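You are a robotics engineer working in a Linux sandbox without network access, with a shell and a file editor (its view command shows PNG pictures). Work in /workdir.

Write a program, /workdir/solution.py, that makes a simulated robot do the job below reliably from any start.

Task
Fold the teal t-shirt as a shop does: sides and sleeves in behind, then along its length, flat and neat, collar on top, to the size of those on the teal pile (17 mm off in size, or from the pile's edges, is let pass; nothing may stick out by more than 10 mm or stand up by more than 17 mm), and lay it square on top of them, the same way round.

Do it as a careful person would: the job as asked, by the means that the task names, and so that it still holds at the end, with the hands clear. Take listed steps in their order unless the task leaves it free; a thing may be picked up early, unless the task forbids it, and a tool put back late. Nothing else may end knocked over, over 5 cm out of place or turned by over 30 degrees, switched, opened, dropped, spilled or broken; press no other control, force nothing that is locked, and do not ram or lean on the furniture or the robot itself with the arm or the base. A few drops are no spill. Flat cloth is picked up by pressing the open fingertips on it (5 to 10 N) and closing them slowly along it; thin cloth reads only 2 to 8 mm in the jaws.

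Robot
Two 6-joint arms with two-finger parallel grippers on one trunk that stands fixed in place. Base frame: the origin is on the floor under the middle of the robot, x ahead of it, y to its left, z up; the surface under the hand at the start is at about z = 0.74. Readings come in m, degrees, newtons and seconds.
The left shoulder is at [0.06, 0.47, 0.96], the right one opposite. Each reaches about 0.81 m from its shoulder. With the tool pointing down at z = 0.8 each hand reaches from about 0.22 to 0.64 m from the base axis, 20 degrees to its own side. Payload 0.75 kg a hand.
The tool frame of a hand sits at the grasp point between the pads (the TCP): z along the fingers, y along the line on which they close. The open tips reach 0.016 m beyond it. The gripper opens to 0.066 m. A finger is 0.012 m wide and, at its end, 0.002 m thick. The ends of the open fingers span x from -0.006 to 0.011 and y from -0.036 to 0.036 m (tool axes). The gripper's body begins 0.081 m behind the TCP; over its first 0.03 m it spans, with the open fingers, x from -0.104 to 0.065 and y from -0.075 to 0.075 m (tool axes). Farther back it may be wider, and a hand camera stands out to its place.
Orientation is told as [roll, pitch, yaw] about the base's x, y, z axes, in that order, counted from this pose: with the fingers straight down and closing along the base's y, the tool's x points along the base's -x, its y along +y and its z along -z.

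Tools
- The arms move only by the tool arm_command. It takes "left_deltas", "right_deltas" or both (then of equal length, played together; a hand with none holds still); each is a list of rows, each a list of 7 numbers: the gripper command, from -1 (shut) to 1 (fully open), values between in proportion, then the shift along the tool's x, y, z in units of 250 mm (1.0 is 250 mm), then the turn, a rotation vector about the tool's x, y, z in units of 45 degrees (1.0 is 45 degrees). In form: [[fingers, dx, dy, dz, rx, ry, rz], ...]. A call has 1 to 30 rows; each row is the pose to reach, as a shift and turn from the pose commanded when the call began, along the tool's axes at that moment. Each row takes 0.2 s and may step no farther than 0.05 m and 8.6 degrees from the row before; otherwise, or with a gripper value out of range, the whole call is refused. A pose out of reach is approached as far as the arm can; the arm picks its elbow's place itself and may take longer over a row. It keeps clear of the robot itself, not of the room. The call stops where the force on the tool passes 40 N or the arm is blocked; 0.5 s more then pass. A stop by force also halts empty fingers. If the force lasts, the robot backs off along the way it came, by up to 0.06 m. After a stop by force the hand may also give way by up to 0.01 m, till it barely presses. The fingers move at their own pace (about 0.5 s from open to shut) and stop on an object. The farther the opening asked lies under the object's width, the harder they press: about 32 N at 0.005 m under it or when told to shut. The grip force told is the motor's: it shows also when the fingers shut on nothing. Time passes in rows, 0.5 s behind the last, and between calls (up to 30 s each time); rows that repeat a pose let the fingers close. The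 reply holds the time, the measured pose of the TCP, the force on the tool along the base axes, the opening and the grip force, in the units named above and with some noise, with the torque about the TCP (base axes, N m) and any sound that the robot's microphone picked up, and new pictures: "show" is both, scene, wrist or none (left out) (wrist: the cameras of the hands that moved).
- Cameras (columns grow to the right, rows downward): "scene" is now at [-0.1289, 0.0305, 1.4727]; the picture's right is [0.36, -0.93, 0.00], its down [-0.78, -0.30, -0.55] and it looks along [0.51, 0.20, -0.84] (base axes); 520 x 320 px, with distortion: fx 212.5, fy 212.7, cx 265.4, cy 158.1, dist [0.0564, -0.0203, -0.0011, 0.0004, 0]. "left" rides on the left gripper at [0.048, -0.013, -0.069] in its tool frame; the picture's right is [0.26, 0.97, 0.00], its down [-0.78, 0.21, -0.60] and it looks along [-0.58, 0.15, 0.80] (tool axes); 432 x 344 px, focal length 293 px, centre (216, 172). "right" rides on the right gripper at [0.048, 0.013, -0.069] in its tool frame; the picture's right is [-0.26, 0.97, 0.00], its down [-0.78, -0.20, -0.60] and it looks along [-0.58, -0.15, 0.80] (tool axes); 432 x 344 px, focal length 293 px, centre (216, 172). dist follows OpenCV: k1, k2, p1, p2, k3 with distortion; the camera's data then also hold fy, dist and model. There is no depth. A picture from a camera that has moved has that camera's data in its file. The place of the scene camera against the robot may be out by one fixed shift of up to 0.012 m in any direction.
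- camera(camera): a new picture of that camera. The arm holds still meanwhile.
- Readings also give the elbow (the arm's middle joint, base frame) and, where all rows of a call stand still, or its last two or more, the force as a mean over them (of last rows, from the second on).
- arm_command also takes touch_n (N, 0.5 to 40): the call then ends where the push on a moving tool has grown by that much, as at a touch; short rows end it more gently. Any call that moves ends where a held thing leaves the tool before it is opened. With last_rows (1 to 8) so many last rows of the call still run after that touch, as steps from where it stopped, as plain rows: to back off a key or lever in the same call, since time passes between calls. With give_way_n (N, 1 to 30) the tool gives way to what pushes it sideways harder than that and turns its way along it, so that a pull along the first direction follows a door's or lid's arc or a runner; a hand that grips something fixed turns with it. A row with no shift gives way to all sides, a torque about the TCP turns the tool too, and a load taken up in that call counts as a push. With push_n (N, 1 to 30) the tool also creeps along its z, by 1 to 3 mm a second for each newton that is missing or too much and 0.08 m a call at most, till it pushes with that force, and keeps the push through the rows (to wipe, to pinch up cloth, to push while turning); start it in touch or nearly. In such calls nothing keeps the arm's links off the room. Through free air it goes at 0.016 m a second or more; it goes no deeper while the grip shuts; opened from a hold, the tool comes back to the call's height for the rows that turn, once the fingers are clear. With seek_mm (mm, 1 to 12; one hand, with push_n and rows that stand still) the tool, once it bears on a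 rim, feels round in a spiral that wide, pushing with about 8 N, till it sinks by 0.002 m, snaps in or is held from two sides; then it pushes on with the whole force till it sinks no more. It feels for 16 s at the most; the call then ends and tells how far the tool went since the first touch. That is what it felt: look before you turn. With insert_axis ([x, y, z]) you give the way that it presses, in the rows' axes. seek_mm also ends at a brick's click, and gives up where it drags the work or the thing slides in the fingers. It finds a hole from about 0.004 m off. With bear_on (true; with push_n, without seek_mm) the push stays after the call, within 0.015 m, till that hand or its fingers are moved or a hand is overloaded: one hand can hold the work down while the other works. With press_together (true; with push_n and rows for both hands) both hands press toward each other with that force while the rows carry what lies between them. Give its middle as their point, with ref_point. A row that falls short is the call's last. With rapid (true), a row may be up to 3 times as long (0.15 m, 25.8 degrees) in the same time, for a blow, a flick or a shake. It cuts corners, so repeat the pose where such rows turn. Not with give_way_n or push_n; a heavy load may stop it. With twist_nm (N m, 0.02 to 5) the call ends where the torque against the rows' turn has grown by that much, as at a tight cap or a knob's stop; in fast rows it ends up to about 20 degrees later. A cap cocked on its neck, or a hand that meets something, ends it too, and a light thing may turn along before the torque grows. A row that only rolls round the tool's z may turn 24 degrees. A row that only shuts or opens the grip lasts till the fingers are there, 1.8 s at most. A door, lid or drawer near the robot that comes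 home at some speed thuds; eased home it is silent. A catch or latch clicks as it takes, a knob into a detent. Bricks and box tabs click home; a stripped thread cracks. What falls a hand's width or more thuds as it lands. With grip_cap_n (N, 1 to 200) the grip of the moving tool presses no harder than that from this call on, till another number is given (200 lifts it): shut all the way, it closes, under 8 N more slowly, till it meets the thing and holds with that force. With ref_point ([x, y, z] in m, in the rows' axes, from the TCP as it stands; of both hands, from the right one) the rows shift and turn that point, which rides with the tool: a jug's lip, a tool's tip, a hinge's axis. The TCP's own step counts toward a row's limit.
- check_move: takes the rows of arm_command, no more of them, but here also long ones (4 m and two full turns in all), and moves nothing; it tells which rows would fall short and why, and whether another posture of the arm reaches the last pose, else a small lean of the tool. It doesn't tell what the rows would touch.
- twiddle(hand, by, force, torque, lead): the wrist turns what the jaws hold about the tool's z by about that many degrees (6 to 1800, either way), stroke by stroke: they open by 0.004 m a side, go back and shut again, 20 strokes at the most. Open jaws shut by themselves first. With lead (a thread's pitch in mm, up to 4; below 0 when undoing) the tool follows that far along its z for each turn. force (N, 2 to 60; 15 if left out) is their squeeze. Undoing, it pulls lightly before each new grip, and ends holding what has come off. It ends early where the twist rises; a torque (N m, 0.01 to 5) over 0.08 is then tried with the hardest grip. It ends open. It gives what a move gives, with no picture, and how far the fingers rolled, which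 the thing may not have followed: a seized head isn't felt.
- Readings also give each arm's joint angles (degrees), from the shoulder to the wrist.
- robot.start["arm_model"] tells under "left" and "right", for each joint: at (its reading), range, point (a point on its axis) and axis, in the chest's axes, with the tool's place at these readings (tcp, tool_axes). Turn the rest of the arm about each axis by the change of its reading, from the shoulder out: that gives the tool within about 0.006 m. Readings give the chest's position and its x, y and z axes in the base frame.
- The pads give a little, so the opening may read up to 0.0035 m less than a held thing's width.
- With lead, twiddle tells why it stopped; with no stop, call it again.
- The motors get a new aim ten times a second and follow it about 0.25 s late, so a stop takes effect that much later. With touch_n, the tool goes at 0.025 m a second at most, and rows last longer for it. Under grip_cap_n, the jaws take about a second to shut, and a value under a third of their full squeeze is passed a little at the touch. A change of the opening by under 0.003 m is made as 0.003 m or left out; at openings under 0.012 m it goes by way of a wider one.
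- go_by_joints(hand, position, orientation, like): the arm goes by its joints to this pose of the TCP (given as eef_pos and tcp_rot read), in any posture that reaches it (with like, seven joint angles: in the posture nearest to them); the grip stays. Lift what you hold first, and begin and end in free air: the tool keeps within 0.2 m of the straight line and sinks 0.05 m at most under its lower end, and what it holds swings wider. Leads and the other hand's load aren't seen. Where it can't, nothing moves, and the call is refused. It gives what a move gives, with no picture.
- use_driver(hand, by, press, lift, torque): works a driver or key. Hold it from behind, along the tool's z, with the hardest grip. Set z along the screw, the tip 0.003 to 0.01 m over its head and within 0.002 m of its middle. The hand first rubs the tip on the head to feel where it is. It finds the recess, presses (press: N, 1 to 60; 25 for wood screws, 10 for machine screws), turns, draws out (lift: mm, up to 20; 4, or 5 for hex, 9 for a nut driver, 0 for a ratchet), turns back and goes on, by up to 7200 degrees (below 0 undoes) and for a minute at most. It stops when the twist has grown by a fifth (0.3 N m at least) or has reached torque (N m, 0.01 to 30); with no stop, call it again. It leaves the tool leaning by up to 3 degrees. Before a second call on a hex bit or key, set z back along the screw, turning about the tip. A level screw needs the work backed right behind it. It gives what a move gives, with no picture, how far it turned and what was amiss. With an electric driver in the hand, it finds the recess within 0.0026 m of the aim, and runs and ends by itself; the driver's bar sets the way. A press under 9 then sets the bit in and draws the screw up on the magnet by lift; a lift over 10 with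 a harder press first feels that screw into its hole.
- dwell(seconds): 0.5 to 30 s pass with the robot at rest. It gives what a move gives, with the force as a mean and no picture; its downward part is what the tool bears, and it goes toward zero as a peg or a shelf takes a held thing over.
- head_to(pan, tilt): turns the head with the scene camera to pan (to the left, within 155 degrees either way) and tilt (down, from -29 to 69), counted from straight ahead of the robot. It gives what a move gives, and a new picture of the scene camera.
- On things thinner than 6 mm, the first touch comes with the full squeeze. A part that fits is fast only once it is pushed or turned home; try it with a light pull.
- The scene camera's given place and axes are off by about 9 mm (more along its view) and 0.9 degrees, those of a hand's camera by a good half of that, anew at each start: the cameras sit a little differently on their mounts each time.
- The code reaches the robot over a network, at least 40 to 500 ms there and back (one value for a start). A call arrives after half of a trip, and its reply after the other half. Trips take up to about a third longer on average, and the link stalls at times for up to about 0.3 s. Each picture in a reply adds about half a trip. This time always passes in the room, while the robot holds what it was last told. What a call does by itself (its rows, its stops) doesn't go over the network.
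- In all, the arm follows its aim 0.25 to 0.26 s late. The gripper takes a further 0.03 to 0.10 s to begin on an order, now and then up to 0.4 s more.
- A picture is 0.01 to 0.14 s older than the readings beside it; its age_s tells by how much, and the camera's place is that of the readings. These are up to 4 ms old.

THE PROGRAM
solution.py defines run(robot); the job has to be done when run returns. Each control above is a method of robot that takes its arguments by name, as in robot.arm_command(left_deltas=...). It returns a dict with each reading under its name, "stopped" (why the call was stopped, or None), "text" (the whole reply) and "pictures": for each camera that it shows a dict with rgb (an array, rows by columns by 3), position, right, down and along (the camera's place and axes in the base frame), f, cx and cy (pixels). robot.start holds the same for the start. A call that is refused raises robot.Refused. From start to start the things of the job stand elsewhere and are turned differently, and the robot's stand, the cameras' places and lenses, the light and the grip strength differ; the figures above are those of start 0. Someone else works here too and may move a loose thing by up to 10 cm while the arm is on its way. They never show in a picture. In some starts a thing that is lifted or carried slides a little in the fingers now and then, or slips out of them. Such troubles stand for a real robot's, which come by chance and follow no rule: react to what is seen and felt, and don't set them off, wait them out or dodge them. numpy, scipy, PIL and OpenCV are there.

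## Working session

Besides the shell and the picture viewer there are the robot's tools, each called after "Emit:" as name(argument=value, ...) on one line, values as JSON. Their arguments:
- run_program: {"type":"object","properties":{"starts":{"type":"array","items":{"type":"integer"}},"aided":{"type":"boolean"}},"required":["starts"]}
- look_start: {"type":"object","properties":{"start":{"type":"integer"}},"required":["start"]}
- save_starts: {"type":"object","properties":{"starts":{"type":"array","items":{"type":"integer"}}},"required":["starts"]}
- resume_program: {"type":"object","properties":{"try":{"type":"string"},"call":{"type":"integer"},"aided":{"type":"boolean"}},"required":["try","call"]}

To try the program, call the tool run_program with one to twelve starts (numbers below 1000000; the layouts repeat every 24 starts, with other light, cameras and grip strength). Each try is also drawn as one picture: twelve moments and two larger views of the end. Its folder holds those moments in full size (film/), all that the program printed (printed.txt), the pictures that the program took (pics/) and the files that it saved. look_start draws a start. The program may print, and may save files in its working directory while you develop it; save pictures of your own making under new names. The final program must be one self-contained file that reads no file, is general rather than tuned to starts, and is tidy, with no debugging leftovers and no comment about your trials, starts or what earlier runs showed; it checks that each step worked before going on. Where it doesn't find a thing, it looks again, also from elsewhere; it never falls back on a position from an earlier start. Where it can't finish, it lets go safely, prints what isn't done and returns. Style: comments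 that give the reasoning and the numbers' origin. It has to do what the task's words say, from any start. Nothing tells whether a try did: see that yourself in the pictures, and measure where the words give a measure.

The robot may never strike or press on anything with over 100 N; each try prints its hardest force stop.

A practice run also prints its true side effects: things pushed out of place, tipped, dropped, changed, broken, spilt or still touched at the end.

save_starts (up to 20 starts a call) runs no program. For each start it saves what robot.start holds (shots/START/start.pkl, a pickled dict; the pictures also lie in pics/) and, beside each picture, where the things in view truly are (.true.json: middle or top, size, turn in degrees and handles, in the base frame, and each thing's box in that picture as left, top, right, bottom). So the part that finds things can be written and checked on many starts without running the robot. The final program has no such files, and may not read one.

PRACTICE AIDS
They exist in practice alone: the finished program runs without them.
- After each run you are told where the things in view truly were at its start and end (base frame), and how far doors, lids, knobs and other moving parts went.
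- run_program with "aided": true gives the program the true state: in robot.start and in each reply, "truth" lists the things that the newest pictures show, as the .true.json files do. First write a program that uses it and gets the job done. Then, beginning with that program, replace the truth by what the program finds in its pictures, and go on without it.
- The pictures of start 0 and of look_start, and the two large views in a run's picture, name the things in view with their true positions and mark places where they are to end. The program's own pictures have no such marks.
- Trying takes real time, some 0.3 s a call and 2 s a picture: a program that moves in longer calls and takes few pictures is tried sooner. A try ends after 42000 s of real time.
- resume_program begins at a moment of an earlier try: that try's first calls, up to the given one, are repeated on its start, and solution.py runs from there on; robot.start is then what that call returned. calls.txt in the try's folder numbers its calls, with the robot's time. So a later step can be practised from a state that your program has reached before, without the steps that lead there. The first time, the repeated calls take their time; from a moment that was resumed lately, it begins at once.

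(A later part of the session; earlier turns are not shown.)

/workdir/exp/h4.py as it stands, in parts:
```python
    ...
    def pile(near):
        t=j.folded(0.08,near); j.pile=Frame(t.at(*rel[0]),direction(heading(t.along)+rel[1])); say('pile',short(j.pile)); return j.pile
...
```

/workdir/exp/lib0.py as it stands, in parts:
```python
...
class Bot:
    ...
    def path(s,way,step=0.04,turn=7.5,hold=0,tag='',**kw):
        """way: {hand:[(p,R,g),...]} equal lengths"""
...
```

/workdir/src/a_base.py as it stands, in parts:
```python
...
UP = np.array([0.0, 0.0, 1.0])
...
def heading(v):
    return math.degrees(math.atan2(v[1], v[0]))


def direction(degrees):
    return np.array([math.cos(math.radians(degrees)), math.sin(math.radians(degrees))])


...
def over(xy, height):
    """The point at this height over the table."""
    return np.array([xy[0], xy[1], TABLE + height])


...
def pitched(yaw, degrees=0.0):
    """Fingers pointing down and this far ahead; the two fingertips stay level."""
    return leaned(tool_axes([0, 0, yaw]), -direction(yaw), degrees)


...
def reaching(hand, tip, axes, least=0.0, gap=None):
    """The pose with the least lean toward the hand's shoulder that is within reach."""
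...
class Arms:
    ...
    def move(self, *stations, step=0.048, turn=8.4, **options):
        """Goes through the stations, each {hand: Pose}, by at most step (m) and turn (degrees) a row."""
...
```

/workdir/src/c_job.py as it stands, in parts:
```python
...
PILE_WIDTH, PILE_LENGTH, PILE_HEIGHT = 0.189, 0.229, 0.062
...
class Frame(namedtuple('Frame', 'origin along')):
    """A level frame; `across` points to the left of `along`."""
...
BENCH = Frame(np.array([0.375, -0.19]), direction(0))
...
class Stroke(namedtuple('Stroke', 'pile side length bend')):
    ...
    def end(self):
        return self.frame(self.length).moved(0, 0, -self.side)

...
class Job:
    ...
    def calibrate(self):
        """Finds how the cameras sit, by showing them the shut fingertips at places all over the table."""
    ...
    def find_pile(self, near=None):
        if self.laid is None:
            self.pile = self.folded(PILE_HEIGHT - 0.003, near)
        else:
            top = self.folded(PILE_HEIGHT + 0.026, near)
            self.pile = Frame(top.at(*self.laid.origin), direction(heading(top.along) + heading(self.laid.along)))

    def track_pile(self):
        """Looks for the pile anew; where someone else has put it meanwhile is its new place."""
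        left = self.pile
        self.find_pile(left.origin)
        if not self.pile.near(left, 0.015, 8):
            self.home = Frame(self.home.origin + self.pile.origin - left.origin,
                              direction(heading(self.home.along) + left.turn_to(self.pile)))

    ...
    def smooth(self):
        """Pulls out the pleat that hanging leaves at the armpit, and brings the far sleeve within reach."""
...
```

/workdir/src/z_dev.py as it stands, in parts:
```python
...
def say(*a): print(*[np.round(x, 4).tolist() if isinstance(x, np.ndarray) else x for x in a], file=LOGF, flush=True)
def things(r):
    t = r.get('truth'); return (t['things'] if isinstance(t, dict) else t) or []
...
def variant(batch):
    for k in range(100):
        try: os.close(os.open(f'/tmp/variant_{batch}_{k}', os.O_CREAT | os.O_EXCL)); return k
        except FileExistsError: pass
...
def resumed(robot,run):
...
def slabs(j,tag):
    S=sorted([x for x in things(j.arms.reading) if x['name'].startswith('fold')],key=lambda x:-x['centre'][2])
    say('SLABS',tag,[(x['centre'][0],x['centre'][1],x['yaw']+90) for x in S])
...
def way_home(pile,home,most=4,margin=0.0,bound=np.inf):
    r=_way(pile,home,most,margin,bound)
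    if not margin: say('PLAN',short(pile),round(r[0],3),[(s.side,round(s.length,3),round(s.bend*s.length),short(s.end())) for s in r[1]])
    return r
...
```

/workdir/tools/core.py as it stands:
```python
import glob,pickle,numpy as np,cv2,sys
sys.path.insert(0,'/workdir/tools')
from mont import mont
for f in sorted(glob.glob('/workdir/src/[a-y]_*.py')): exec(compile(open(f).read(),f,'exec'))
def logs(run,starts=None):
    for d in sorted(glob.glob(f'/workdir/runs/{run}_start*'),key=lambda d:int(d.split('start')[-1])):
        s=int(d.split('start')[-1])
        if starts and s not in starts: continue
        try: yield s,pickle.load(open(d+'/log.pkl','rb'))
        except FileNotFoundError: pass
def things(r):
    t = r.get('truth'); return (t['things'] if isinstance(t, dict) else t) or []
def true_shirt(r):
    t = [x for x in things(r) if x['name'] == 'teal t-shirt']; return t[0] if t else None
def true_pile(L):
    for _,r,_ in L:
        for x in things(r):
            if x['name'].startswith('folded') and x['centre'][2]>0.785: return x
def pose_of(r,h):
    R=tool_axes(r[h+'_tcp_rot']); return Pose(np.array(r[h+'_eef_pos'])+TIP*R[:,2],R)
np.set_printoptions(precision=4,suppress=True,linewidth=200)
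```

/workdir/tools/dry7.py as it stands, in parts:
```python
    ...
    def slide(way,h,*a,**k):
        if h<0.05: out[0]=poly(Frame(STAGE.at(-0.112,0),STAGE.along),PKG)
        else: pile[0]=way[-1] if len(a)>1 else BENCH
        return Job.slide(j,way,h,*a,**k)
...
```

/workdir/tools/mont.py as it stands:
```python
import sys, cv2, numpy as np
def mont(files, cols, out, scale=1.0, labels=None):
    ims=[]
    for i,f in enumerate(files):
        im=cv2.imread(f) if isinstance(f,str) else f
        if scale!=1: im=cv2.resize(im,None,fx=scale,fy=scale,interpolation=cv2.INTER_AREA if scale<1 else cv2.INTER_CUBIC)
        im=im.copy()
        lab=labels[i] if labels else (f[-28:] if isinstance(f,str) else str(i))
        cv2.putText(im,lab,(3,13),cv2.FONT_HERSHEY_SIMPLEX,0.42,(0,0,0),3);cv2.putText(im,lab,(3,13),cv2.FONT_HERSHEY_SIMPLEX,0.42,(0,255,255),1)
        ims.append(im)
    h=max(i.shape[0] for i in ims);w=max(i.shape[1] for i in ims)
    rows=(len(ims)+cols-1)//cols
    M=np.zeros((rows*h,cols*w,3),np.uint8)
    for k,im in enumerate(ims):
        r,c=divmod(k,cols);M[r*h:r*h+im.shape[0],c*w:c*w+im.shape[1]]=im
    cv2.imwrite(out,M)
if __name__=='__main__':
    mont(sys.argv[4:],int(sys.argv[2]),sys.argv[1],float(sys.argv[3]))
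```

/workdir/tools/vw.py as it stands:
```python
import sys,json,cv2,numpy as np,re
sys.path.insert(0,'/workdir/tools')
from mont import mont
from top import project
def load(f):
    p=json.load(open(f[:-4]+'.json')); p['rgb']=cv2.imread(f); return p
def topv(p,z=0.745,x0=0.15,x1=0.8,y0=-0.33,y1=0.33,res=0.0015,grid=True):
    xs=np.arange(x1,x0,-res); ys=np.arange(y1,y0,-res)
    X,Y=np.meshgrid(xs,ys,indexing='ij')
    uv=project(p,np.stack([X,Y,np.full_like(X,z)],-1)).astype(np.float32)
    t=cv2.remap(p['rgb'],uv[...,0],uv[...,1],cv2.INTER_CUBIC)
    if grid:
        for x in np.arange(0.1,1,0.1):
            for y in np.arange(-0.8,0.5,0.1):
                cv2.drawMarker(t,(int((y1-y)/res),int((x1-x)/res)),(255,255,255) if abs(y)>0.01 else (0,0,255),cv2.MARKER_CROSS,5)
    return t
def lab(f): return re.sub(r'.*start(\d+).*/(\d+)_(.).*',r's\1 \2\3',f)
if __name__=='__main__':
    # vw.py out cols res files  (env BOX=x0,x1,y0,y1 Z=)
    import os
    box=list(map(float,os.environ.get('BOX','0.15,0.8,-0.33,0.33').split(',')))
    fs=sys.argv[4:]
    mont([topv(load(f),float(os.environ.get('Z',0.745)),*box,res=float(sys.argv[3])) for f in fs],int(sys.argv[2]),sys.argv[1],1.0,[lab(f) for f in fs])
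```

View /tmp/a.png

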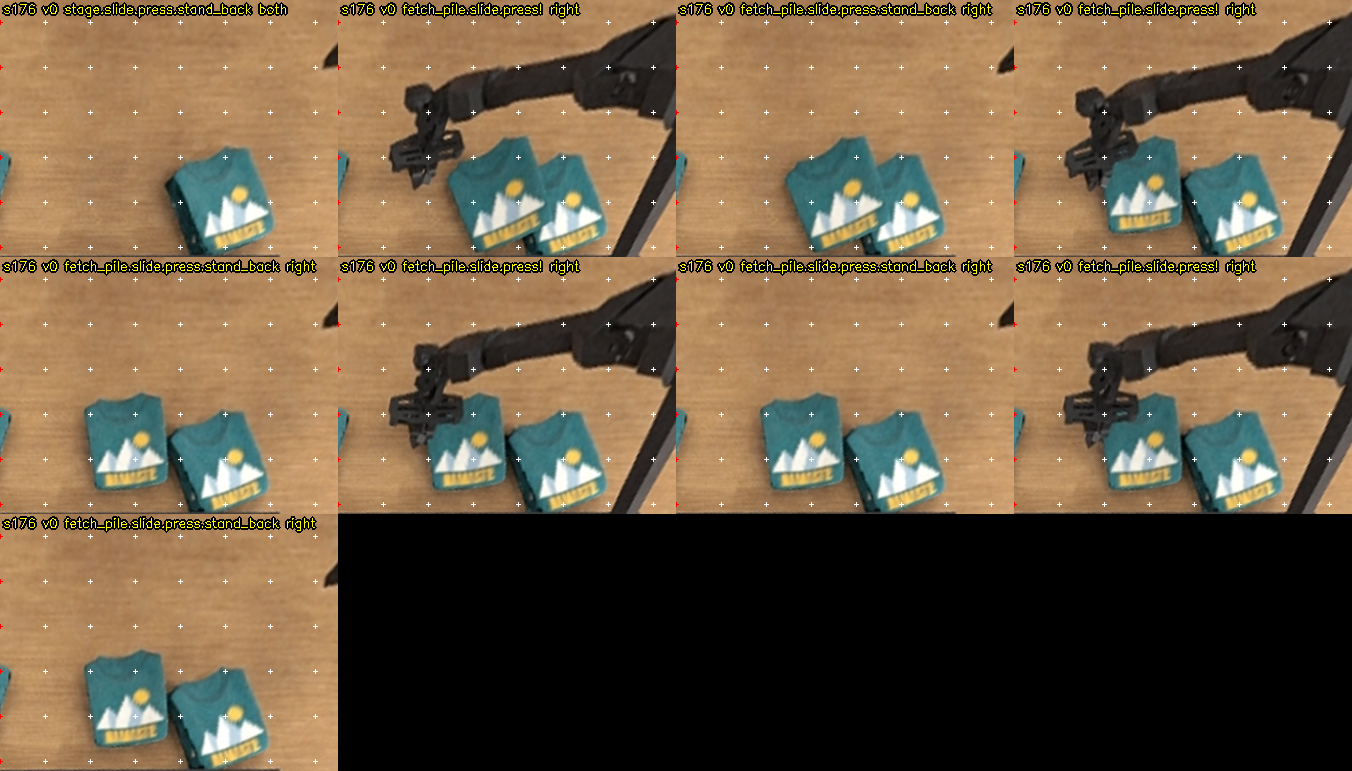

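```bash
cd /workdir && grep -h "SLABS\|HOME" runs/073_start*/log.txt; ls -t exp | head -12; cat exp/$(ls -t exp | sed -n 2p); cat tools/x2.py; cat build.sh
```

```text
HOME F(0.553,-0.538,12.3)
SLABS start [(0.541, -0.53, 12.0), (0.547, -0.531, 13.0)]
SLABS fetched [(0.366, -0.191, 3.0), (0.373, -0.195, 4.0)]
SLABS home [(0.546, -0.532, -2.0), (0.551, -0.536, 0.0)]
HOME F(0.395,-0.645,13.8)
SLABS start [(0.392, -0.641, 13.0), (0.398, -0.644, 15.0), (0.402, -0.635, 12.0)]
HOME F(0.471,-0.400,32.9)
SLABS start [(0.473, -0.405, 33.0), (0.479, -0.413, 34.0), (0.48, -0.405, 31.0)]
SLABS fetched [(0.373, -0.199, 3.0), (0.379, -0.2, 5.0)]
SLABS home [(0.464, -0.399, 23.0), (0.469, -0.407, 25.0), (0.467, -0.399, 24.0)]
HOME F(0.425,-0.644,-22.3)
SLABS start [(0.427, -0.647, -22.0), (0.426, -0.655, -20.0)]
SLABS fetched [(0.38, -0.192, 0.0), (0.385, -0.195, 2.0)]
SLABS home [(0.427, -0.642, -27.0), (0.425, -0.642, -25.0)]
HOME F(0.315,-0.499,18.9)
SLABS start [(0.325, -0.515, 20.0), (0.331, -0.522, 21.0), (0.335, -0.512, 18.0)]
HOME F(0.548,-0.594,-29.3)
SLABS start [(0.545, -0.594, -29.0)]
SLABS fetched [(0.384, -0.185, 2.0)]
SLABS home [(0.549, -0.59, -28.0)]
HOME F(0.401,-0.420,-29.2)
SLABS start [(0.401, -0.422, -29.0), (0.398, -0.426, -28.0), (0.406, -0.424, -31.0)]
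SLABS fetched [(0.381, -0.187, 1.0), (0.387, -0.193, 1.0)]
SLABS home [(0.398, -0.419, -15.0), (0.399, -0.431, -14.0), (0.406, -0.424, -16.0)]
HOME F(0.353,-0.382,8.2)
SLABS start [(0.354, -0.384, 8.0), (0.36, -0.385, 9.0), (0.365, -0.379, 6.0)]
SLABS fetched [(0.375, -0.199, 4.0), (0.382, -0.201, 5.0)]
SLABS home [(0.339, -0.399, 1.0), (0.346, -0.403, 2.0), (0.35, -0.4, 0.0)]
HOME F(0.480,-0.465,-11.0)
SLABS start [(0.481, -0.469, -12.0), (0.483, -0.483, -11.0), (0.489, -0.476, -13.0)]
SLABS fetched [(0.389, -0.204, -4.0), (0.391, -0.209, -3.0)]
SLABS home [(0.477, -0.479, -3.0), (0.479, -0.483, -2.0), (0.483, -0.479, -4.0)]
HOME F(0.424,-0.451,-25.4)
SLABS start [(0.417, -0.444, -26.0), (0.416, -0.448, -25.0), (0.423, -0.444, -28.0)]
SLABS fetched [(0.378, -0.184, 0.0)]
SLABS home [(0.427, -0.453, -31.0), (0.424, -0.454, -29.0), (0.431, -0.452, -31.0)]
HOME F(0.480,-0.495,-30.4)
SLABS start [(0.475, -0.495, -30.0), (0.473, -0.499, -29.0), (0.48, -0.497, -31.0)]
SLABS fetched [(0.377, -0.183, 1.0)]
SLABS home [(0.485, -0.49, -29.0), (0.484, -0.494, -27.0), (0.484, -0.492, -29.0)]
HOME F(0.573,-0.616,-22.6)
SLABS start []
SLABS fetched [(0.378, -0.184, 0.0), (0.385, -0.194, 0.0)]
SLABS home []
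p5.py
q2.py
q1.py
p4.py
s1.py
r2.py
r1.py
p3.py
p2.py
p1.py
n5.py
n3.py
P={}
def job(robot):
    j=Job(robot); v=variant('q2')
    j.calibrate(); j.find_pile(); j.home=j.pile; slabs(j,'start')
    for push in (10,16,6,22):
        for back in (0,1):
            goal=j.home if back else Frame(np.array([0.38,-0.26]),j.pile.along)
            j.slide([j.pile,goal],PILE_HEIGHT+0.012,push,('right',)); 
            k=[i for i,(t,r,c) in enumerate(robot.log) if '!' in t][-1]; r=robot.log[k][1]
            S=sorted([x for x in things(r) if x['name'].startswith('fold')],key=lambda x:-x['centre'][2])
            say('DRAG',push,back,r['right_contact_force'],np.round(1000*(np.array(S[0]['centre'][:2])-goal.origin)),[np.round(1000*(np.array(x['centre'][:2])-S[0]['centre'][:2])).astype(int).tolist() for x in S[1:]])
            j.find_pile(goal.origin)
exec(open('tools/core.py').read())
import re
for run in sys.argv[1].split(','):
  for s,L in logs(run,list(map(int,sys.argv[2].split(','))) if len(sys.argv)>2 else None):
    print('==',run,s); lastp=None
    for i,(t,r,_) in enumerate(L):
        S={round(x['centre'][2],2):x for x in things(r) if x['name'].startswith('fold')}
        if not S: continue
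        top=S.get(max(S)); f=Frame(np.array(top['centre'][:2]),direction(top['yaw']+90))
        p=(short:=None) or str((top['centre'][:2],top['yaw']+90))+' '+str({z:(np.round(1000*f.of(x['centre'])).astype(int).tolist(),x['yaw']-top['yaw']) for z,x in S.items() if x is not top})
        if p!=lastp and ('fetch' in t or 'make_room' in t or i<2): print(i,t[4:],p,r['right_contact_force'])
        lastp=p
#!/bin/bash
cd /workdir; cat src/a_base.py src/b_vision.py src/c_job.py src/z_dev.py exp/$1.py > solution.py; python3 -m py_compile solution.py && python3 -m pyflakes solution.py 2>/dev/null | grep -v "unused\|multiple" ; rm -f /tmp/variant_$1_*
```

```bash
cd /workdir && cat > exp/q3.py <<'E'
def job(robot):
    j=Job(robot); v=variant('q3'); say('variant',v)
    j.calibrate(); j.find_pile(); j.home=j.pile; slabs(j,'start')
    push,dy=[(10,0),(10,-0.03),(14,0),(7,0)][v%4]
    for k in range(2):
        for back in (0,1):
            goal=j.home if back else Frame(j.home.origin+[0.02,0.07],j.pile.along)
            o=np.array([0,dy*(1-2*back)])
            j.slide([Frame(j.pile.origin+o,j.pile.along),Frame(goal.origin+o,goal.along)],PILE_HEIGHT+0.012,push,('right',))
            i=[i for i,(t,r,c) in enumerate(robot.log) if '!' in t][-1]; r=robot.log[i][1]
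            S=sorted([x for x in things(j.arms.reading) if x['name'].startswith('fold')],key=lambda x:-x['centre'][2])
            say('DRAG',push,dy,back,r['right_contact_force'],[x['centre'][:2] for x in S])
            j.find_pile(goal.origin)
E
./build.sh q3
```

```text
(no output)
```

Emit:
run_program(starts=[176,176,176,176], aided=true)

```text
start 176: the program ran to its end; ended at 50 s after 20 calls; force stops 0; side effects: none; picture: runs/074_start176/film.png
truly, at the start (base frame, m): teal t-shirt middle [0.381, -0.036, 0.768], its own corners (two of the hem, then the upper outer ends) [[0.33, 0.005, 0.742], [0.321, -0.086, 0.742], [0.338, -0.123, 0.741], [0.373, 0.057, 0.741]], the middle of its top edge [0.464, -0.095, 0.742], 20% lying open
truly, at the end (base frame, m): teal t-shirt middle [0.381, -0.036, 0.768], its own corners (two of the hem, then the upper outer ends) [[0.33, 0.005, 0.742], [0.321, -0.086, 0.742], [0.338, -0.123, 0.741], [0.373, 0.057, 0.741]], the middle of its top edge [0.464, -0.095, 0.742], 20% lying open; folded teal t-shirt middle [0.328, -0.506, 0.792], turned -70.0 degrees; folded teal t-shirt middle [0.335, -0.513, 0.771], turned -69.0 degrees; folded teal t-shirt middle [0.338, -0.503, 0.75], turned -71.0 degrees
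```

```bash
cd /workdir && grep "DRAG\|SLABS\|HOME" runs/074_start176/log.txt; python3 tools/x2.py 073 176; grep -A1 "press! right" runs/073_start176/log.txt | head -4;  grep -A1 "press! right" runs/074_start176/log.txt; sed -n 1,200p runs/073_start176/calls.txt | sed -n 60,64p | cut -c1-600
```

```text
SLABS start [(0.325, -0.515, 20.0), (0.331, -0.522, 21.0), (0.335, -0.512, 18.0)]
DRAG 10 0 0 [-3.1, -4.9, 11.2] [[0.34, -0.45], [0.347, -0.457], [0.35, -0.448]]
DRAG 10 0 1 [2.6, 6.2, 10.0] [[0.328, -0.506], [0.335, -0.513], [0.339, -0.503]]
DRAG 10 0 0 [-3.1, -4.6, 11.3] [[0.341, -0.452], [0.348, -0.46], [0.352, -0.45]]
DRAG 10 0 1 [3.0, 4.9, 12.8] [[0.328, -0.506], [0.335, -0.513], [0.338, -0.503]]
== 073 176
1 ey.calibrate.stand_back both ([0.325, -0.515], 20.0) {0.77: ([3, -9], 1.0), 0.75: ([10, -1], -2.0)} [0.9, 1.1, 1.3]
62 h_pile.slide.press! right ([0.343, -0.376], 19.0) {0.75: ([-52, -125], -1.0), 0.77: ([-59, -133], 1.0)} [-1.1, -1.9, 0.1]
63 h_pile.slide.press.stand_back right ([0.343, -0.376], 19.0) {0.77: ([-59, -133], 1.0), 0.75: ([-52, -125], -1.0)} [-0.2, 0.7, -1.5]
65 h_pile.slide.press! right ([0.331, -0.52], 20.0) {0.76: ([121, 183], -15.0), 0.75: ([6, 7], -2.0)} [-1.3, -1.2, -0.2]
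66 h_pile.slide.press.stand_back right ([0.331, -0.52], 20.0) {0.75: ([6, 7], -2.0), 0.76: ([121, 183], -15.0)} [-0.1, 0.5, -0.9]
67 h_pile.slide.press right ([0.331, -0.52], 20.0) {0.76: ([121, 183], -15.0), 0.75: ([6, 7], -2.0)} [0.6, -0.1, 0.6]
69 h_pile.slide.press.stand_back right ([0.331, -0.52], 20.0) {0.75: ([6, 7], -2.0), 0.76: ([121, 183], -15.0)} [-0.9, 0.0, -1.3]
70 h_pile.slide.press right ([0.331, -0.52], 20.0) {0.76: ([121, 183], -15.0), 0.75: ([6, 7], -2.0)} [0.6, -0.3, 0.1]
72 h_pile.slide.press.stand_back right ([0.331, -0.52], 20.0) {0.75: ([6, 7], -2.0), 0.76: ([121, 183], -15.0)} [-1.0, 0.2, -1.4]
[62] fetch_pile.slide.press! right t=180.3 real=1063  
     right tip [0.3754, -0.1852, 0.7526] [0.1, 0.4, 19.1] err [0, 0, -61] F [-1.1, -1.9, 0.1] gap 0.0  
--
[65] fetch_pile.slide.press! right t=190.2 real=1071  
[10] job.slide.press! right t=23.2 real=22  
     right tip [0.3312, -0.4309, 0.7948] [0.6, -0.3, 18.5] err [-3, -2, -19] F [-3.1, -4.9, 11.2] gap 0.0  
--
[13] job.slide.press! right t=31.4 real=35  
     right tip [0.3227, -0.4862, 0.7957] [0.2, -1.4, 20.0] err [8, 13, -18] F [2.6, 6.2, 10.0] gap 0.0  
--
[16] job.slide.press! right t=39.5 real=47  
     right tip [0.3281, -0.4459, 0.795] [-0.1, 1.0, 18.4] err [-6, -17, -19] F [-3.1, -4.6, 11.3] gap 0.0  
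--
[19] job.slide.press! right t=47.6 real=60  
     right tip [0.3209, -0.4837, 0.7953] [0.3, -0.7, 20.0] err [6, 15, -19] F [3.0, 4.9, 12.8] gap 0.0  
60 172.4 s arm_command
61 174.7 s arm_command
62 180.3 s arm_command
63 183.5 s arm_command
64 185.6 s arm_command
```

```bash
cd /workdir && cat > exp/q4.py <<'E'
def job(robot):
    j,s,t=resumed(robot,'073'); v=variant('q4'); say('variant',v)
    j.home=j.pile=Frame(np.array([0.315,-0.499]),direction(18.9))
    def rep(tag):
        r=j.arms.reading; S=sorted([x for x in things(r) if x['name'].startswith('fold')],key=lambda x:-x['centre'][2])
        say('DRAG',tag,r['right_contact_force'],r['right_eef_pos'],[x['centre'][:2] for x in S])
    if v==0:
        j.track_pile()
        way = [Frame(BENCH.origin + [0, aside], j.pile.along) for aside in (-0.1, 0.005)]
        j.slide([j.pile, *way], PILE_HEIGHT + 0.012, 10, ('right',)); rep('same')
    else:
        j.track_pile()
        p=reaching('right',over(j.pile.origin,PILE_HEIGHT+0.012),pitched(heading(j.pile.along)),0,0.0)
        j.arms.move({'right':p._replace(tip=p.tip+0.09*UP)},{'right':p})
        j.arms.move(*[{'right':p}]*9,push_n=10,show='scene',bear_on=True); rep('dwell')
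        for k in range(3):
            a=j.arms.aim['right']; j.arms.move({'right':a._replace(tip=a.tip+[0.006,0.022,0])},push_n=10,show='scene',bear_on=True); rep(k)
E
./build.sh q4
```

```text
(no output)
```

Emit:
resume_program(try="073_start176", call=60, aided=true)

```text
start 176: the program ran to its end; ended at 183 s after 3 calls; force stops 0; side effects: tee pile was pushed out of place; picture: runs/075_start176/film.png
truly, at the start (base frame, m): teal t-shirt middle [0.381, -0.036, 0.768], its own corners (two of the hem, then the upper outer ends) [[0.33, 0.005, 0.742], [0.321, -0.086, 0.742], [0.338, -0.123, 0.741], [0.373, 0.057, 0.741]], the middle of its top edge [0.464, -0.095, 0.742], 20% lying open
truly, at the end (base frame, m): teal t-shirt middle [0.384, 0.08, 0.752], its own corners (two of the hem, then the upper outer ends) [[0.282, 0.153, 0.742], [0.29, 0.11, 0.745], [0.384, 0.139, 0.745], [0.355, 0.038, 0.755]], the middle of its top edge [0.289, 0.103, 0.741], 26% lying open; folded teal t-shirt middle [0.384, -0.21, 0.792], turned -69.0 degrees; folded teal t-shirt middle [0.391, -0.218, 0.771], turned -69.0 degrees
```

Emit:
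resume_program(try="073_start176", call=60, aided=true)

```text
start 176: the program ran to its end; ended at 180 s after 5 calls; force stops 0; side effects: tee pile was pushed out of place; tee pile is still touched; picture: runs/076_start176/film.png
truly, at the start (base frame, m): teal t-shirt middle [0.381, -0.036, 0.768], its own corners (two of the hem, then the upper outer ends) [[0.33, 0.005, 0.742], [0.321, -0.086, 0.742], [0.338, -0.123, 0.741], [0.373, 0.057, 0.741]], the middle of its top edge [0.464, -0.095, 0.742], 20% lying open
truly, at the end (base frame, m): teal t-shirt middle [0.384, 0.08, 0.752], its own corners (two of the hem, then the upper outer ends) [[0.282, 0.153, 0.742], [0.29, 0.11, 0.745], [0.384, 0.139, 0.745], [0.355, 0.038, 0.755]], the middle of its top edge [0.289, 0.103, 0.741], 26% lying open; folded teal t-shirt middle [0.34, -0.455, 0.789], turned -71.0 degrees; folded teal t-shirt middle [0.346, -0.462, 0.771], turned -70.0 degrees; folded teal t-shirt middle [0.349, -0.453, 0.75], turned -72.0 degrees
```

```bash
cd /workdir && grep DRAG runs/075_start176/log.txt runs/076_start176/log.txt; cat > tools/x5.py <<'E'
exec(open('tools/core.py').read())
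import re,os
n=0
for d in sorted(glob.glob('/workdir/runs/0[5-9]*_start*')):
    try: L=pickle.load(open(d+'/log.pkl','rb'))
    except Exception: continue
    prev=None
    for i,(t,r,c) in enumerate(L):
        S={round(x['centre'][2],2):np.array(x['centre'][:2]) for x in things(r) if x['name'].startswith('fold')}
        top=S.get(0.79); mid=S.get(0.77)
        if 'slide' in t and '!' in t and ('stage' not in t): n+=1
        if top is None or mid is None: continue
        off=np.round(1000*(mid-top))
        if prev is not None and np.linalg.norm(off-prev[0])>9:
            k=[j for j in range(i+1) if '!' in L[j][0]][-1]; q=L[k-1][1]
            print(os.path.basename(d),i,t,'off',prev[0],'->',off,'top',prev[1],'->',top,'|',L[k][0],'before',q['right_eef_pos'],q['right_contact_force'],'after',L[k][1]['right_contact_force'],round(L[k][1]['time_s']-q['time_s'],1))
        prev=off,top
print(n)
E
python3 tools/x5.py
```

```text
runs/075_start176/log.txt:DRAG same [0.1, -0.2, -0.9] [0.2909, -0.446, 1.122] [[0.384, -0.21], [0.391, -0.218]]
runs/076_start176/log.txt:DRAG dwell [-1.8, -3.2, 11.4] [0.3205, -0.4955, 0.8122] [[0.325, -0.515], [0.331, -0.522], [0.335, -0.512]]
runs/076_start176/log.txt:DRAG 0 [-1.2, -5.1, 9.0] [0.3244, -0.4789, 0.8111] [[0.328, -0.498], [0.334, -0.505], [0.338, -0.496]]
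runs/076_start176/log.txt:DRAG 1 [-2.5, -5.8, 11.3] [0.3299, -0.4568, 0.8111] [[0.334, -0.477], [0.34, -0.484], [0.343, -0.474]]
runs/076_start176/log.txt:DRAG 2 [-2.0, -5.1, 10.5] [0.3359, -0.4348, 0.8108] [[0.34, -0.455], [0.346, -0.462], [0.349, -0.453]]
064_start134 78 job.fetch_pile.slide.press! both off [-2. -5.] -> [  1. -15.] top [ 0.373 -0.196] -> [ 0.382 -0.196] | job.fetch_pile.slide.press! both before [0.3393, -0.2432, 0.8363] [0.3, -1.0, 0.1] after [-4.7, 0.6, 6.4] 3.7
064_start136 60 job.fetch_pile.slide.press! both off [-3. -4.] -> [  3. -12.] top [ 0.375 -0.198] -> [ 0.382 -0.188] | job.fetch_pile.slide.press! both before [0.3384, -0.2444, 0.8348] [0.4, -0.4, 0.9] after [-3.4, 1.0, 5.6] 3.9
064_start136 99 job.return_pile.shove right off [  0. -11.] -> [-4. -2.] top [ 0.482 -0.512] -> [ 0.461 -0.548] | job.attempt.turn_onto_pile.pinch! both before [0.4455, -0.02, 0.7654] [-1.4, -0.7, 1.1] after [-2.2, -3.1, 7.6] 3.8
065_start146 60 job.fetch_pile.slide.press! both off [-3. -3.] -> [ 6. -4.] top [ 0.373 -0.191] -> [ 0.381 -0.183] | job.fetch_pile.slide.press! both before [0.3364, -0.2379, 0.8356] [0.8, -0.3, 0.9] after [-4.6, 2.8, 6.2] 3.8
069_start156 57 job.fetch_pile.slide.press! right off [  2. -14.] -> [ 22. -52.] top [ 0.481 -0.469] -> [ 0.377 -0.196] | job.fetch_pile.slide.press! right before [0.4835, -0.4652, 0.8288] [0.6, -0.8, 0.1] after [-1.2, -5.9, 9.5] 5.7
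069_start156 101 job.return_pile.press! right off [ 17. -53.] -> [19. -6.] top [ 0.387 -0.187] -> [ 0.422 -0.322] | job.return_pile.press! right before [0.3483, -0.0425, 0.7776] [1.0, -0.2, 0.0] after [1.6, 2.1, -0.9] 5.7
069_start156 106 job.return_pile.press.stand_back right off [19. -7.] -> [ 6. -8.] top [ 0.422 -0.322] -> [ 0.439 -0.32 ] | job.return_pile.press! right before [0.2527, -0.3198, 0.7873] [0.3, 0.6, -0.1] after [-0.5, 0.4, -0.1] 1.7
069_start156 111 job.return_pile.press! right off [ 3. -8.] -> [ -4. -16.] top [ 0.46  -0.322] -> [ 0.465 -0.459] | job.return_pile.press! right before [0.4411, -0.1871, 0.7678] [-0.1, 0.5, -0.2] after [1.8, 1.9, 0.4] 6.0
069_start158 119 job.return_pile.press! right off [ 7. -3.] -> [  2. -15.] top [ 0.389 -0.247] -> [ 0.404 -0.383] | job.return_pile.press! right before [0.3751, -0.1033, 0.7857] [1.1, 0.2, 0.8] after [2.1, 2.3, -0.1] 5.8
069_start159 108 job.return_pile.press! right off [ 7. -1.] -> [  4. -12.] top [ 0.406 -0.323] -> [ 0.425 -0.515] | job.return_pile.press! right before [0.375, -0.1827, 0.7784] [0.3, 0.6, 1.2] after [1.1, 1.7, -0.7] 6.7
069_start162 109 job.return_pile.press! right off [ 7. -1.] -> [  4. -10.] top [ 0.394 -0.506] -> [ 0.402 -0.583] | job.return_pile.press! right before [0.3798, -0.3667, 0.7783] [0.1, -0.3, 0.5] after [-0.7, 0.4, 2.0] 4.6
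072_start159 19 job.slide.press! right off [ 1. -6.] -> [-45.  64.] top [ 0.393 -0.274] -> [ 0.59  -0.591] | job.slide.press! right before [0.3772, -0.2631, 0.8188] [1.1, 0.2, 0.6] after [-5.5, 7.5, 15.5] 5.8
072_start159 25 job.slide.press! right off [-35.  73.] -> [-47.  61.] top [ 0.398 -0.274] -> [ 0.58  -0.605] | job.slide.press! right before [0.3927, -0.2629, 0.8303] [-0.4, 0.1, 0.6] after [-5.0, 3.6, 7.1] 5.7
072_start159 31 job.slide.press! right off [-38.  70.] -> [-46.  62.] top [ 0.394 -0.276] -> [ 0.6  -0.58] | job.slide.press! right before [0.3676, -0.2609, 0.8164] [0.2, -0.9, 4.7] after [-5.1, 9.1, 20.1] 5.9
073_start178 98 return_pile.press! right off [ 7. -4.] -> [  1. -12.] top [ 0.401 -0.329] -> [ 0.399 -0.416] | return_pile.press! right before [0.4057, -0.1764, 0.7804] [0.8, 0.6, 0.4] after [-0.8, 4.7, 4.7] 5.3
073_start179 92 return_pile.press! right off [ 7. -2.] -> [ 0. -8.] top [ 0.375 -0.199] -> [ 0.364 -0.264] | return_pile.press! right before [0.4213, -0.0563, 0.7672] [-2.4, -3.7, 0.4] after [3.2, 5.3, 2.2] 4.9
073_start182 107 return_pile.press! right off [ 7. -5.] -> [  2. -15.] top [ 0.396 -0.416] -> [ 0.391 -0.531] | return_pile.press! right before [0.4125, -0.2735, 0.7785] [0.3, 0.4, 0.7] after [1.5, 1.3, -0.2] 5.2
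073_start182 110 return_pile.press! right off [  2. -14.] -> [-3. -4.] top [ 0.391 -0.532] -> [ 0.432 -0.432] | return_pile.press! right before [0.3278, -0.6709, 0.7797] [0.8, -0.3, 0.8] after [-0.6, -3.5, 3.0] 5.1
158
```

```bash
cd /workdir && cat > exp/q5.py <<'E'
def job(robot):
    j=Job(robot); v=variant('q5'); say('variant',v)
    j.calibrate(); j.find_pile(); j.home=j.pile; slabs(j,'start')
    def S(): return sorted([x for x in things(j.arms.reading) if x['name'].startswith('fold')],key=lambda x:-x['centre'][2])
    def drag(goal,push):
        j.slide([j.pile,Frame(np.array(goal),j.pile.along)],PILE_HEIGHT+0.012,push,('right',))
        i=[i for i,(t,r,c) in enumerate(robot.log) if '!' in t][-1]; r=robot.log[i][1]; s=S()
        say('DRAG',push,r['right_contact_force'],s and np.round(1000*(np.array(s[0]['centre'][:2])-goal)),[np.round(1000*(np.array(x['centre'][:2])-s[0]['centre'][:2])).astype(int).tolist() for x in s[1:]])
        j.find_pile(np.array(goal))
    drag((0.42,-0.5),10)
    for push in (7,5,4,3,2,1):
        drag((0.40,-0.43),push); drag((0.42,-0.5),push)
E
./build.sh q5
```

```text
(no output)
```

Emit:
run_program(starts=[176,156,159,177], aided=true)

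```text
start 176: the program ran to its end; ended at 128 s after 47 calls; force stops 0; side effects: tee pile was pushed out of place; picture: runs/077_start176/film.png
truly, at the start (base frame, m): teal t-shirt middle [0.381, -0.036, 0.768], its own corners (two of the hem, then the upper outer ends) [[0.33, 0.005, 0.742], [0.321, -0.086, 0.742], [0.338, -0.123, 0.741], [0.373, 0.057, 0.741]], the middle of its top edge [0.464, -0.095, 0.742], 20% lying open
truly, at the end (base frame, m): teal t-shirt middle [0.381, -0.036, 0.768], its own corners (two of the hem, then the upper outer ends) [[0.33, 0.005, 0.742], [0.321, -0.086, 0.742], [0.338, -0.123, 0.741], [0.373, 0.057, 0.741]], the middle of its top edge [0.464, -0.095, 0.742], 20% lying open; folded teal t-shirt middle [0.423, -0.48, 0.792], turned -65.0 degrees; folded teal t-shirt middle [0.423, -0.468, 0.771], turned -66.0 degrees; folded teal t-shirt middle [0.426, -0.458, 0.75], turned -68.0 degrees

start 156: the program ran to its end; ended at 137 s after 47 calls; force stops 0; side effects: tee pile was pushed out of place; picture: runs/077_start156/film.png
truly, at the start (base frame, m): teal t-shirt middle [0.519, 0.007, 0.768], its own corners (two of the hem, then the upper outer ends) [[0.463, 0.041, 0.742], [0.469, -0.051, 0.742], [0.491, -0.085, 0.741], [0.497, 0.098, 0.741]], the middle of its top edge [0.611, -0.037, 0.742], 20% lying open
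truly, at the end (base frame, m): teal t-shirt middle [0.519, 0.007, 0.768], its own corners (two of the hem, then the upper outer ends) [[0.463, 0.041, 0.742], [0.469, -0.051, 0.742], [0.491, -0.085, 0.741], [0.497, 0.098, 0.741]], the middle of its top edge [0.611, -0.037, 0.742], 20% lying open; folded teal t-shirt middle [0.414, -0.468, 0.792], turned -100.0 degrees; folded teal t-shirt middle [0.418, -0.483, 0.771], turned -99.0 degrees; folded teal t-shirt middle [0.425, -0.477, 0.75], turned -102.0 degrees

start 159: the program ran to its end; ended at 136 s after 47 calls; force stops 0; side effects: tee pile was pushed out of place; picture: runs/077_start159/film.png
truly, at the start (base frame, m): teal t-shirt middle [0.474, -0.141, 0.768], its own corners (two of the hem, then the upper outer ends) [[0.409, -0.13, 0.742], [0.448, -0.214, 0.742], [0.481, -0.237, 0.741], [0.42, -0.064, 0.741]], the middle of its top edge [0.575, -0.15, 0.742], 21% lying open
truly, at the end (base frame, m): teal t-shirt middle [0.474, -0.141, 0.768], its own corners (two of the hem, then the upper outer ends) [[0.409, -0.13, 0.742], [0.448, -0.214, 0.742], [0.481, -0.237, 0.741], [0.42, -0.064, 0.741]], the middle of its top edge [0.575, -0.15, 0.742], 21% lying open; folded teal t-shirt middle [0.413, -0.47, 0.792], turned -112.0 degrees; folded teal t-shirt middle [0.414, -0.478, 0.771], turned -111.0 degrees; folded teal t-shirt middle [0.422, -0.473, 0.75], turned -113.0 degrees

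start 177: the program ran to its end; ended at 130 s after 47 calls; force stops 0; side effects: tee pile was pushed out of place; picture: runs/077_start177/film.png
truly, at the start (base frame, m): teal t-shirt middle [0.358, -0.017, 0.768], its own corners (two of the hem, then the upper outer ends) [[0.307, 0.025, 0.742], [0.298, -0.067, 0.742], [0.315, -0.104, 0.741], [0.351, 0.076, 0.741]], the middle of its top edge [0.441, -0.076, 0.742], 21% lying open
truly, at the end (base frame, m): teal t-shirt middle [0.358, -0.017, 0.768], its own corners (two of the hem, then the upper outer ends) [[0.307, 0.025, 0.742], [0.298, -0.067, 0.742], [0.315, -0.104, 0.741], [0.351, 0.076, 0.741]], the middle of its top edge [0.441, -0.076, 0.742], 21% lying open; folded teal t-shirt middle [0.41, -0.463, 0.792], turned -120.0 degrees; folded teal t-shirt middle [0.408, -0.464, 0.771], turned -118.0 degrees; folded teal t-shirt middle [0.415, -0.462, 0.75], turned -121.0 degrees
```

```bash
cd /workdir && for d in runs/077_start*; do echo $d; grep "DRAG\|SLABS" $d/log.txt; done
```

```text
runs/077_start156
SLABS start [(0.481, -0.469, -12.0), (0.483, -0.483, -11.0), (0.489, -0.476, -13.0)]
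DRAG 10 [5.5, 3.1, 10.7] [8.0, 5.0] [[3, -15], [9, -8]]
DRAG 7 [2.5, -4.0, 6.5] [6.0, -10.0] [[2, -15], [9, -8]]
DRAG 7 [-1.6, 3.3, 8.1] [0.0, 6.0] [[2, -14], [9, -7]]
DRAG 5 [3.4, -4.0, 6.3] [7.0, -13.0] [[2, -15], [9, -8]]
DRAG 5 [-2.4, 3.1, 5.9] [0.0, 8.0] [[3, -14], [10, -7]]
DRAG 4 [2.6, -3.1, 6.2] [7.0, -14.0] [[3, -14], [10, -7]]
DRAG 4 [-3.1, 2.3, 4.8] [0.0, 13.0] [[3, -14], [10, -7]]
DRAG 3 [3.1, -3.6, 2.8] [9.0, -19.0] [[4, -15], [10, -8]]
DRAG 3 [-3.1, 2.0, 3.0] [-2.0, 18.0] [[4, -12], [10, -8]]
DRAG 2 [2.7, -1.6, 0.6] [14.0, -38.0] [[4, -14], [11, -9]]
DRAG 2 [-1.7, 0.9, 1.3] [-6.0, 32.0] [[4, -15], [11, -9]]
DRAG 1 [2.4, -0.3, -0.2] [14.0, -38.0] [[4, -15], [11, -9]]
DRAG 1 [-1.5, 0.6, 0.1] [-6.0, 32.0] [[4, -15], [11, -9]]
runs/077_start159
SLABS start []
DRAG 10 [3.4, -3.2, 12.1] [7.0, -12.0] [[0, -7], [8, -2]]
DRAG 7 [2.7, -3.6, 6.0] [1.0, -12.0] [[0, -9], [8, -3]]
DRAG 7 [-3.5, 4.0, 7.6] [-5.0, 7.0] [[1, -7], [8, -2]]
DRAG 5 [3.0, -2.8, 5.7] [5.0, -15.0] [[0, -8], [8, -3]]
DRAG 5 [-3.6, 2.5, 6.5] [-3.0, 7.0] [[0, -7], [8, -2]]
DRAG 4 [2.3, -3.7, 4.9] [5.0, -17.0] [[1, -8], [9, -3]]
DRAG 4 [-3.0, 2.6, 4.5] [-3.0, 10.0] [[1, -7], [9, -2]]
DRAG 3 [2.6, -1.8, 3.3] [8.0, -23.0] [[1, -9], [9, -5]]
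DRAG 3 [-2.4, 1.7, 2.0] [-6.0, 27.0] [[1, -7], [8, -2]]
DRAG 2 [1.7, -1.0, 0.4] [13.0, -40.0] [[1, -8], [9, -3]]
DRAG 2 [-1.7, 0.3, 0.3] [-7.0, 30.0] [[1, -8], [9, -3]]
DRAG 1 [2.8, -0.4, -1.3] [13.0, -40.0] [[1, -8], [9, -3]]
DRAG 1 [-2.6, 0.7, 0.9] [-7.0, 30.0] [[1, -8], [9, -3]]
runs/077_start176
SLABS start [(0.325, -0.515, 20.0), (0.331, -0.522, 21.0), (0.335, -0.512, 18.0)]
DRAG 10 [-8.2, -1.7, 13.3] [2.0, -16.0] [[6, -7], [9, 3]]
DRAG 7 [0.8, -3.9, 7.4] [13.0, -20.0] [[6, -7], [9, 2]]
DRAG 7 [-2.6, 4.2, 9.4] [7.0, -1.0] [[6, -7], [9, 3]]
DRAG 5 [2.2, -3.6, 6.3] [13.0, -20.0] [[7, -7], [10, 3]]
DRAG 5 [-2.9, 2.6, 7.3] [8.0, -1.0] [[-1, 15], [2, 25]]
DRAG 4 [3.0, -2.5, 4.9] [15.0, -25.0] [[0, 15], [3, 25]]
DRAG 4 [-3.1, 2.9, 5.7] [8.0, 5.0] [[0, 14], [2, 24]]
DRAG 3 [3.4, -3.2, 4.4] [17.0, -28.0] [[1, 14], [4, 24]]
DRAG 3 [-2.7, 2.2, 3.9] [6.0, 10.0] [[-1, 14], [1, 23]]
DRAG 2 [1.8, -1.6, 0.0] [23.0, -50.0] [[0, 12], [3, 22]]
DRAG 2 [-1.1, -0.2, 1.1] [3.0, 20.0] [[0, 12], [3, 22]]
DRAG 1 [1.5, -0.3, -0.6] [23.0, -50.0] [[0, 12], [3, 22]]
DRAG 1 [-2.6, 0.6, -0.6] [3.0, 20.0] [[0, 12], [3, 22]]
runs/077_start177
SLABS start [(0.545, -0.594, -29.0)]
DRAG 10 [4.7, -4.6, 10.1] [2.0, -6.0] [[-2, -4], [5, -2]]
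DRAG 7 [2.9, -3.2, 7.8] [0.0, -9.0] [[-2, -4], [5, -2]]
DRAG 7 [-2.8, 3.4, 8.2] [-4.0, 10.0] [[-2, -4], [6, -1]]
DRAG 5 [2.9, -4.4, 6.8] [4.0, -14.0] [[-2, -4], [6, -2]]
DRAG 5 [-3.3, 2.8, 6.4] [-4.0, 11.0] [[-2, -3], [6, -1]]
DRAG 4 [1.4, -3.2, 4.9] [5.0, -13.0] [[-2, -5], [6, -3]]
DRAG 4 [-1.7, 2.5, 3.2] [-6.0, 16.0] [[-2, -3], [6, -1]]
DRAG 3 [1.1, -0.6, -0.3] [6.0, -22.0] [[-1, -4], [6, -2]]
DRAG 3 [-2.6, 1.9, 4.0] [-7.0, 27.0] [[-3, 0], [4, 3]]
DRAG 2 [2.6, -0.9, -0.4] [10.0, -33.0] [[-2, -1], [5, 1]]
DRAG 2 [-1.8, -0.5, 0.8] [-10.0, 37.0] [[-2, -1], [5, 1]]
DRAG 1 [0.2, 0.0, 0.3] [10.0, -33.0] [[-2, -1], [5, 1]]
DRAG 1 [-2.3, 1.9, 0.4] [-10.0, 37.0] [[-2, -1], [5, 1]]
```

```bash
cd /workdir && cat tools/w1.py; cat > tools/w2.py <<'E'
exec(open('tools/core.py').read())
import time
homes={}
for d in sorted(glob.glob('/workdir/runs/0[5-9]*_start*')):
    try: t=open(d+'/log.txt').read()
    except: continue
    m=re.search(r'HOME F\(([-\d.]+),([-\d.]+),([-\d.]+)\)',t)
    if m: homes[int(d.split('start')[-1])%24]=tuple(map(float,m.groups()))
for k,h in sorted(homes.items()):
    p=Frame(np.array(h[:2]),direction(h[2])); t=time.time(); c,w=way_home(p,BENCH)
    print(k,h,round(c,3),[(s.side,round(s.length,2),round(s.bend*s.length)) for s in w],w and (np.round(w[-1].end().origin,3),round(heading(w[-1].end().along))),round(time.time()-t,1))
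E
python3 tools/w2.py
```

```text
exec(open('/workdir/tools/core.py').read())
import time,os
from multiprocessing import Pool
H=[(0.45,-0.39,-4),(0.5,-0.49,-1),(0.357,-0.59,-27),(0.54,-0.53,12),(0.473,-0.405,33),(0.427,-0.647,-22),(0.325,-0.515,20),(0.545,-0.595,-29),(0.4,-0.423,-29),(0.579,-0.627,-22),(0.392,-0.64,13),(0.354,-0.384,8),(0.442,-0.524,16),(0.475,-0.495,-30),(0.481,-0.469,-12),(0.417,-0.444,-26),(0.46,-0.545,-32),(0.503,-0.567,6),(0.42,-0.523,0),(0.428,-0.391,17),
(0.536,-0.45,-33),(0.62,-0.53,-33),(0.62,-0.53,33),(0.32,-0.5,-33),(0.32,-0.5,33),(0.47,-0.39,-33)]
def sim(home,noise,rng,v=False):
    n=lambda s:noise*rng.normal()*s
    p=Frame(BENCH.origin+[n(0.008),n(0.01)],direction(heading(BENCH.along)+n(4))); k=0; tm=0
    for k in range(10):
        seen=p.moved(n(0.003),n(0.004),n(1.5))
        t=time.time(); c,S=way_home(seen,home); tm=max(tm,time.time()-t)
        if not S or seen.near(home,0.025,15) or k==9: break
        s=S[0]
        if v: print('     ',np.round(s[1:],3),np.round(s.end().origin,3),round(heading(s.end().along)),round(c,3),len(S),round(time.time()-t,1))
        L=max(0,s.length+n(0.009))
        p=Stroke(p,s.side,L,s.bend*(1-noise*rng.uniform(0,0.3))+n(3)/max(L,0.05)).end().moved(n(0.004),n(0.004))
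    return np.linalg.norm(p.origin-home.origin),abs(p.turn_to(home)),k,tm
N=int(sys.argv[1])
def one(h):
    x,y,a=h; rng=np.random.default_rng(0)
    home=Frame(np.array([x,y]),direction(a)); r0=sim(home,0,rng,len(sys.argv)>2); R=np.array([sim(home,1,rng) for _ in range(N)] or [r0])
    return f"{h} ideal {1000*r0[0]:.0f} {r0[1]:.0f} n{r0[2]} | mean {1000*R[:,0].mean():.0f} {R[:,1].mean():.0f} n{R[:,2].mean():.1f} max {1000*R[:,0].max():.0f} {R[:,1].max():.0f} fail {np.mean((R[:,0]>0.04)|(R[:,1]>25)):.2f} t {R[:,3].max():.1f}"
with Pool(1 if len(sys.argv)>2 else os.cpu_count()) as p:
    for r in p.imap(one,H): print(r,flush=True)
0 (0.449, -0.39, -3.9) 0.034 [(90, 0.14, 39), (90, np.float64(0.07), -26)] (array([ 0.383, -0.186]), 9) 0.2
1 (0.505, -0.491, -1.0) 0.03 [(90, 0.14, 39), (90, 0.07, 0), (90, np.float64(0.12), -39)] (array([ 0.379, -0.189]), -1) 0.8
2 (0.358, -0.594, -27.1) 0.017 [(90, 0.24, 39), (90, np.float64(0.17), -13)] (array([ 0.374, -0.19 ]), -1) 0.2
3 (0.443, -0.524, 16.2) 0.021 [(90, 0.14, 0), (90, np.float64(0.2), -13)] (array([ 0.37 , -0.191]), 3) 1.5
4 (0.553, -0.538, 12.3) 0.031 [(90, 0.14, 26), (90, 0.14, 0), (90, np.float64(0.12), -39)] (array([ 0.369, -0.192]), -1) 1.5
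5 (0.395, -0.645, 13.8) 0.024 [(90, 0.14, -13), (90, 0.14, 0), (90, np.float64(0.18), 0)] (array([ 0.373, -0.19 ]), 1) 1.2
6 (0.471, -0.4, 32.9) 0.024 [(90, 0.07, 0), (90, np.float64(0.16), -26)] (array([ 0.378, -0.189]), 7) 1.6
7 (0.425, -0.644, -22.3) 0.031 [(90, 0.24, 39), (90, 0.14, 0), (90, np.float64(0.08), -13)] (array([ 0.382, -0.188]), 4) 1.6
8 (0.315, -0.499, 18.9) 0.142 [(90, 0.07, -13), (90, 0.07, 0), (90, 0.14, 13)] (array([ 0.263, -0.224]), 19) 0.1
9 (0.548, -0.594, -29.3) 0.068 [(90, 0.07, 26), (90, 0.07, 13), (90, 0.14, 39), (90, np.float64(0.19), -26)] (array([ 0.386, -0.182]), 23) 0.8
10 (0.401, -0.42, -29.2) 0.043 [(90, 0.07, 26), (90, 0.07, 26), (90, np.float64(0.1), -13)] (array([ 0.381, -0.188]), 10) 0.2
11 (0.353, -0.382, 8.2) 0.023 [(90, 0.14, -26), (90, np.float64(0.05), 13)] (array([ 0.375, -0.19 ]), -5) 0.1
12 (0.48, -0.465, -11.0) 0.042 [(90, 0.07, 26), (90, 0.07, 26), (90, np.float64(0.16), -39)] (array([ 0.386, -0.185]), 2) 0.7
13 (0.424, -0.451, -25.4) 0.046 [(90, 0.07, 26), (90, 0.07, 26), (90, np.float64(0.13), -26)] (array([ 0.391, -0.185]), 1) 0.5
14 (0.48, -0.495, -30.4) 0.069 [(90, 0.07, 26), (90, 0.14, 39), (90, np.float64(0.14), -13)] (array([ 0.4  , -0.173]), 22) 0.7
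15 (0.573, -0.616, -22.6) 0.086 [(90, 0.24, 39), (90, 0.24, 39), (90, np.float64(0.07), -26), (-90, np.float64(0.06), -13)] (array([ 0.423, -0.189]), 16) 0.6
16 (0.464, -0.546, -32.2) 0.042 [(90, 0.14, 39), (90, 0.14, 39), (90, np.float64(0.11), -39)] (array([ 0.384, -0.185]), 7) 1.1
17 (0.506, -0.565, 5.2) 0.025 [(90, 0.24, 26), (90, np.float64(0.16), -26)] (array([ 0.382, -0.188]), 5) 0.7
18 (0.425, -0.529, -0.0) 0.025 [(90, 0.14, 13), (90, 0.07, 0), (90, np.float64(0.13), -13)] (array([ 0.378, -0.19 ]), 0) 0.4
19 (0.431, -0.394, 17.6) 0.021 [(90, 0.14, 0), (90, np.float64(0.07), -13)] (array([ 0.375, -0.19 ]), 5) 0.5
```

```bash
cd /workdir && for r in 057 058 059 060 061 062 063 064 065 066 069 073; do for d in runs/${r}_start*; do [ -f $d/log.txt ] && h=$(grep -c "smooth.press! " $d/log.txt) && [ "$h" != 0 ] && echo -n "${d#runs/${r}_start}:$h "; done; echo " <- $r"; done; BOX=0.15,0.72,-0.27,0.42 python3 tools/pics.py /tmp/a.png 6 0.85 073 'top:spread.let_go:0,top:smooth.press.stand:0'
```

```text
7:1  <- 057
7:1  <- 058
 <- 059
 <- 060
 <- 061
 <- 062
7:1  <- 063
120:1 121:1 123:1 125:1 128:2 131:1 134:1 135:1 136:1 138:1 139:1  <- 064
144:1 145:1 146:1 147:1 148:1 149:1 150:1 151:1 152:1 153:1 154:1 155:1  <- 065
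 <- 066
156:1 157:1 158:1 159:1 160:1 162:1 163:1 168:1 170:1 171:1  <- 069
172:1 173:5 174:1 175:1 176:1 177:1 178:1 179:1 180:1 181:1 182:1 183:1  <- 073
```

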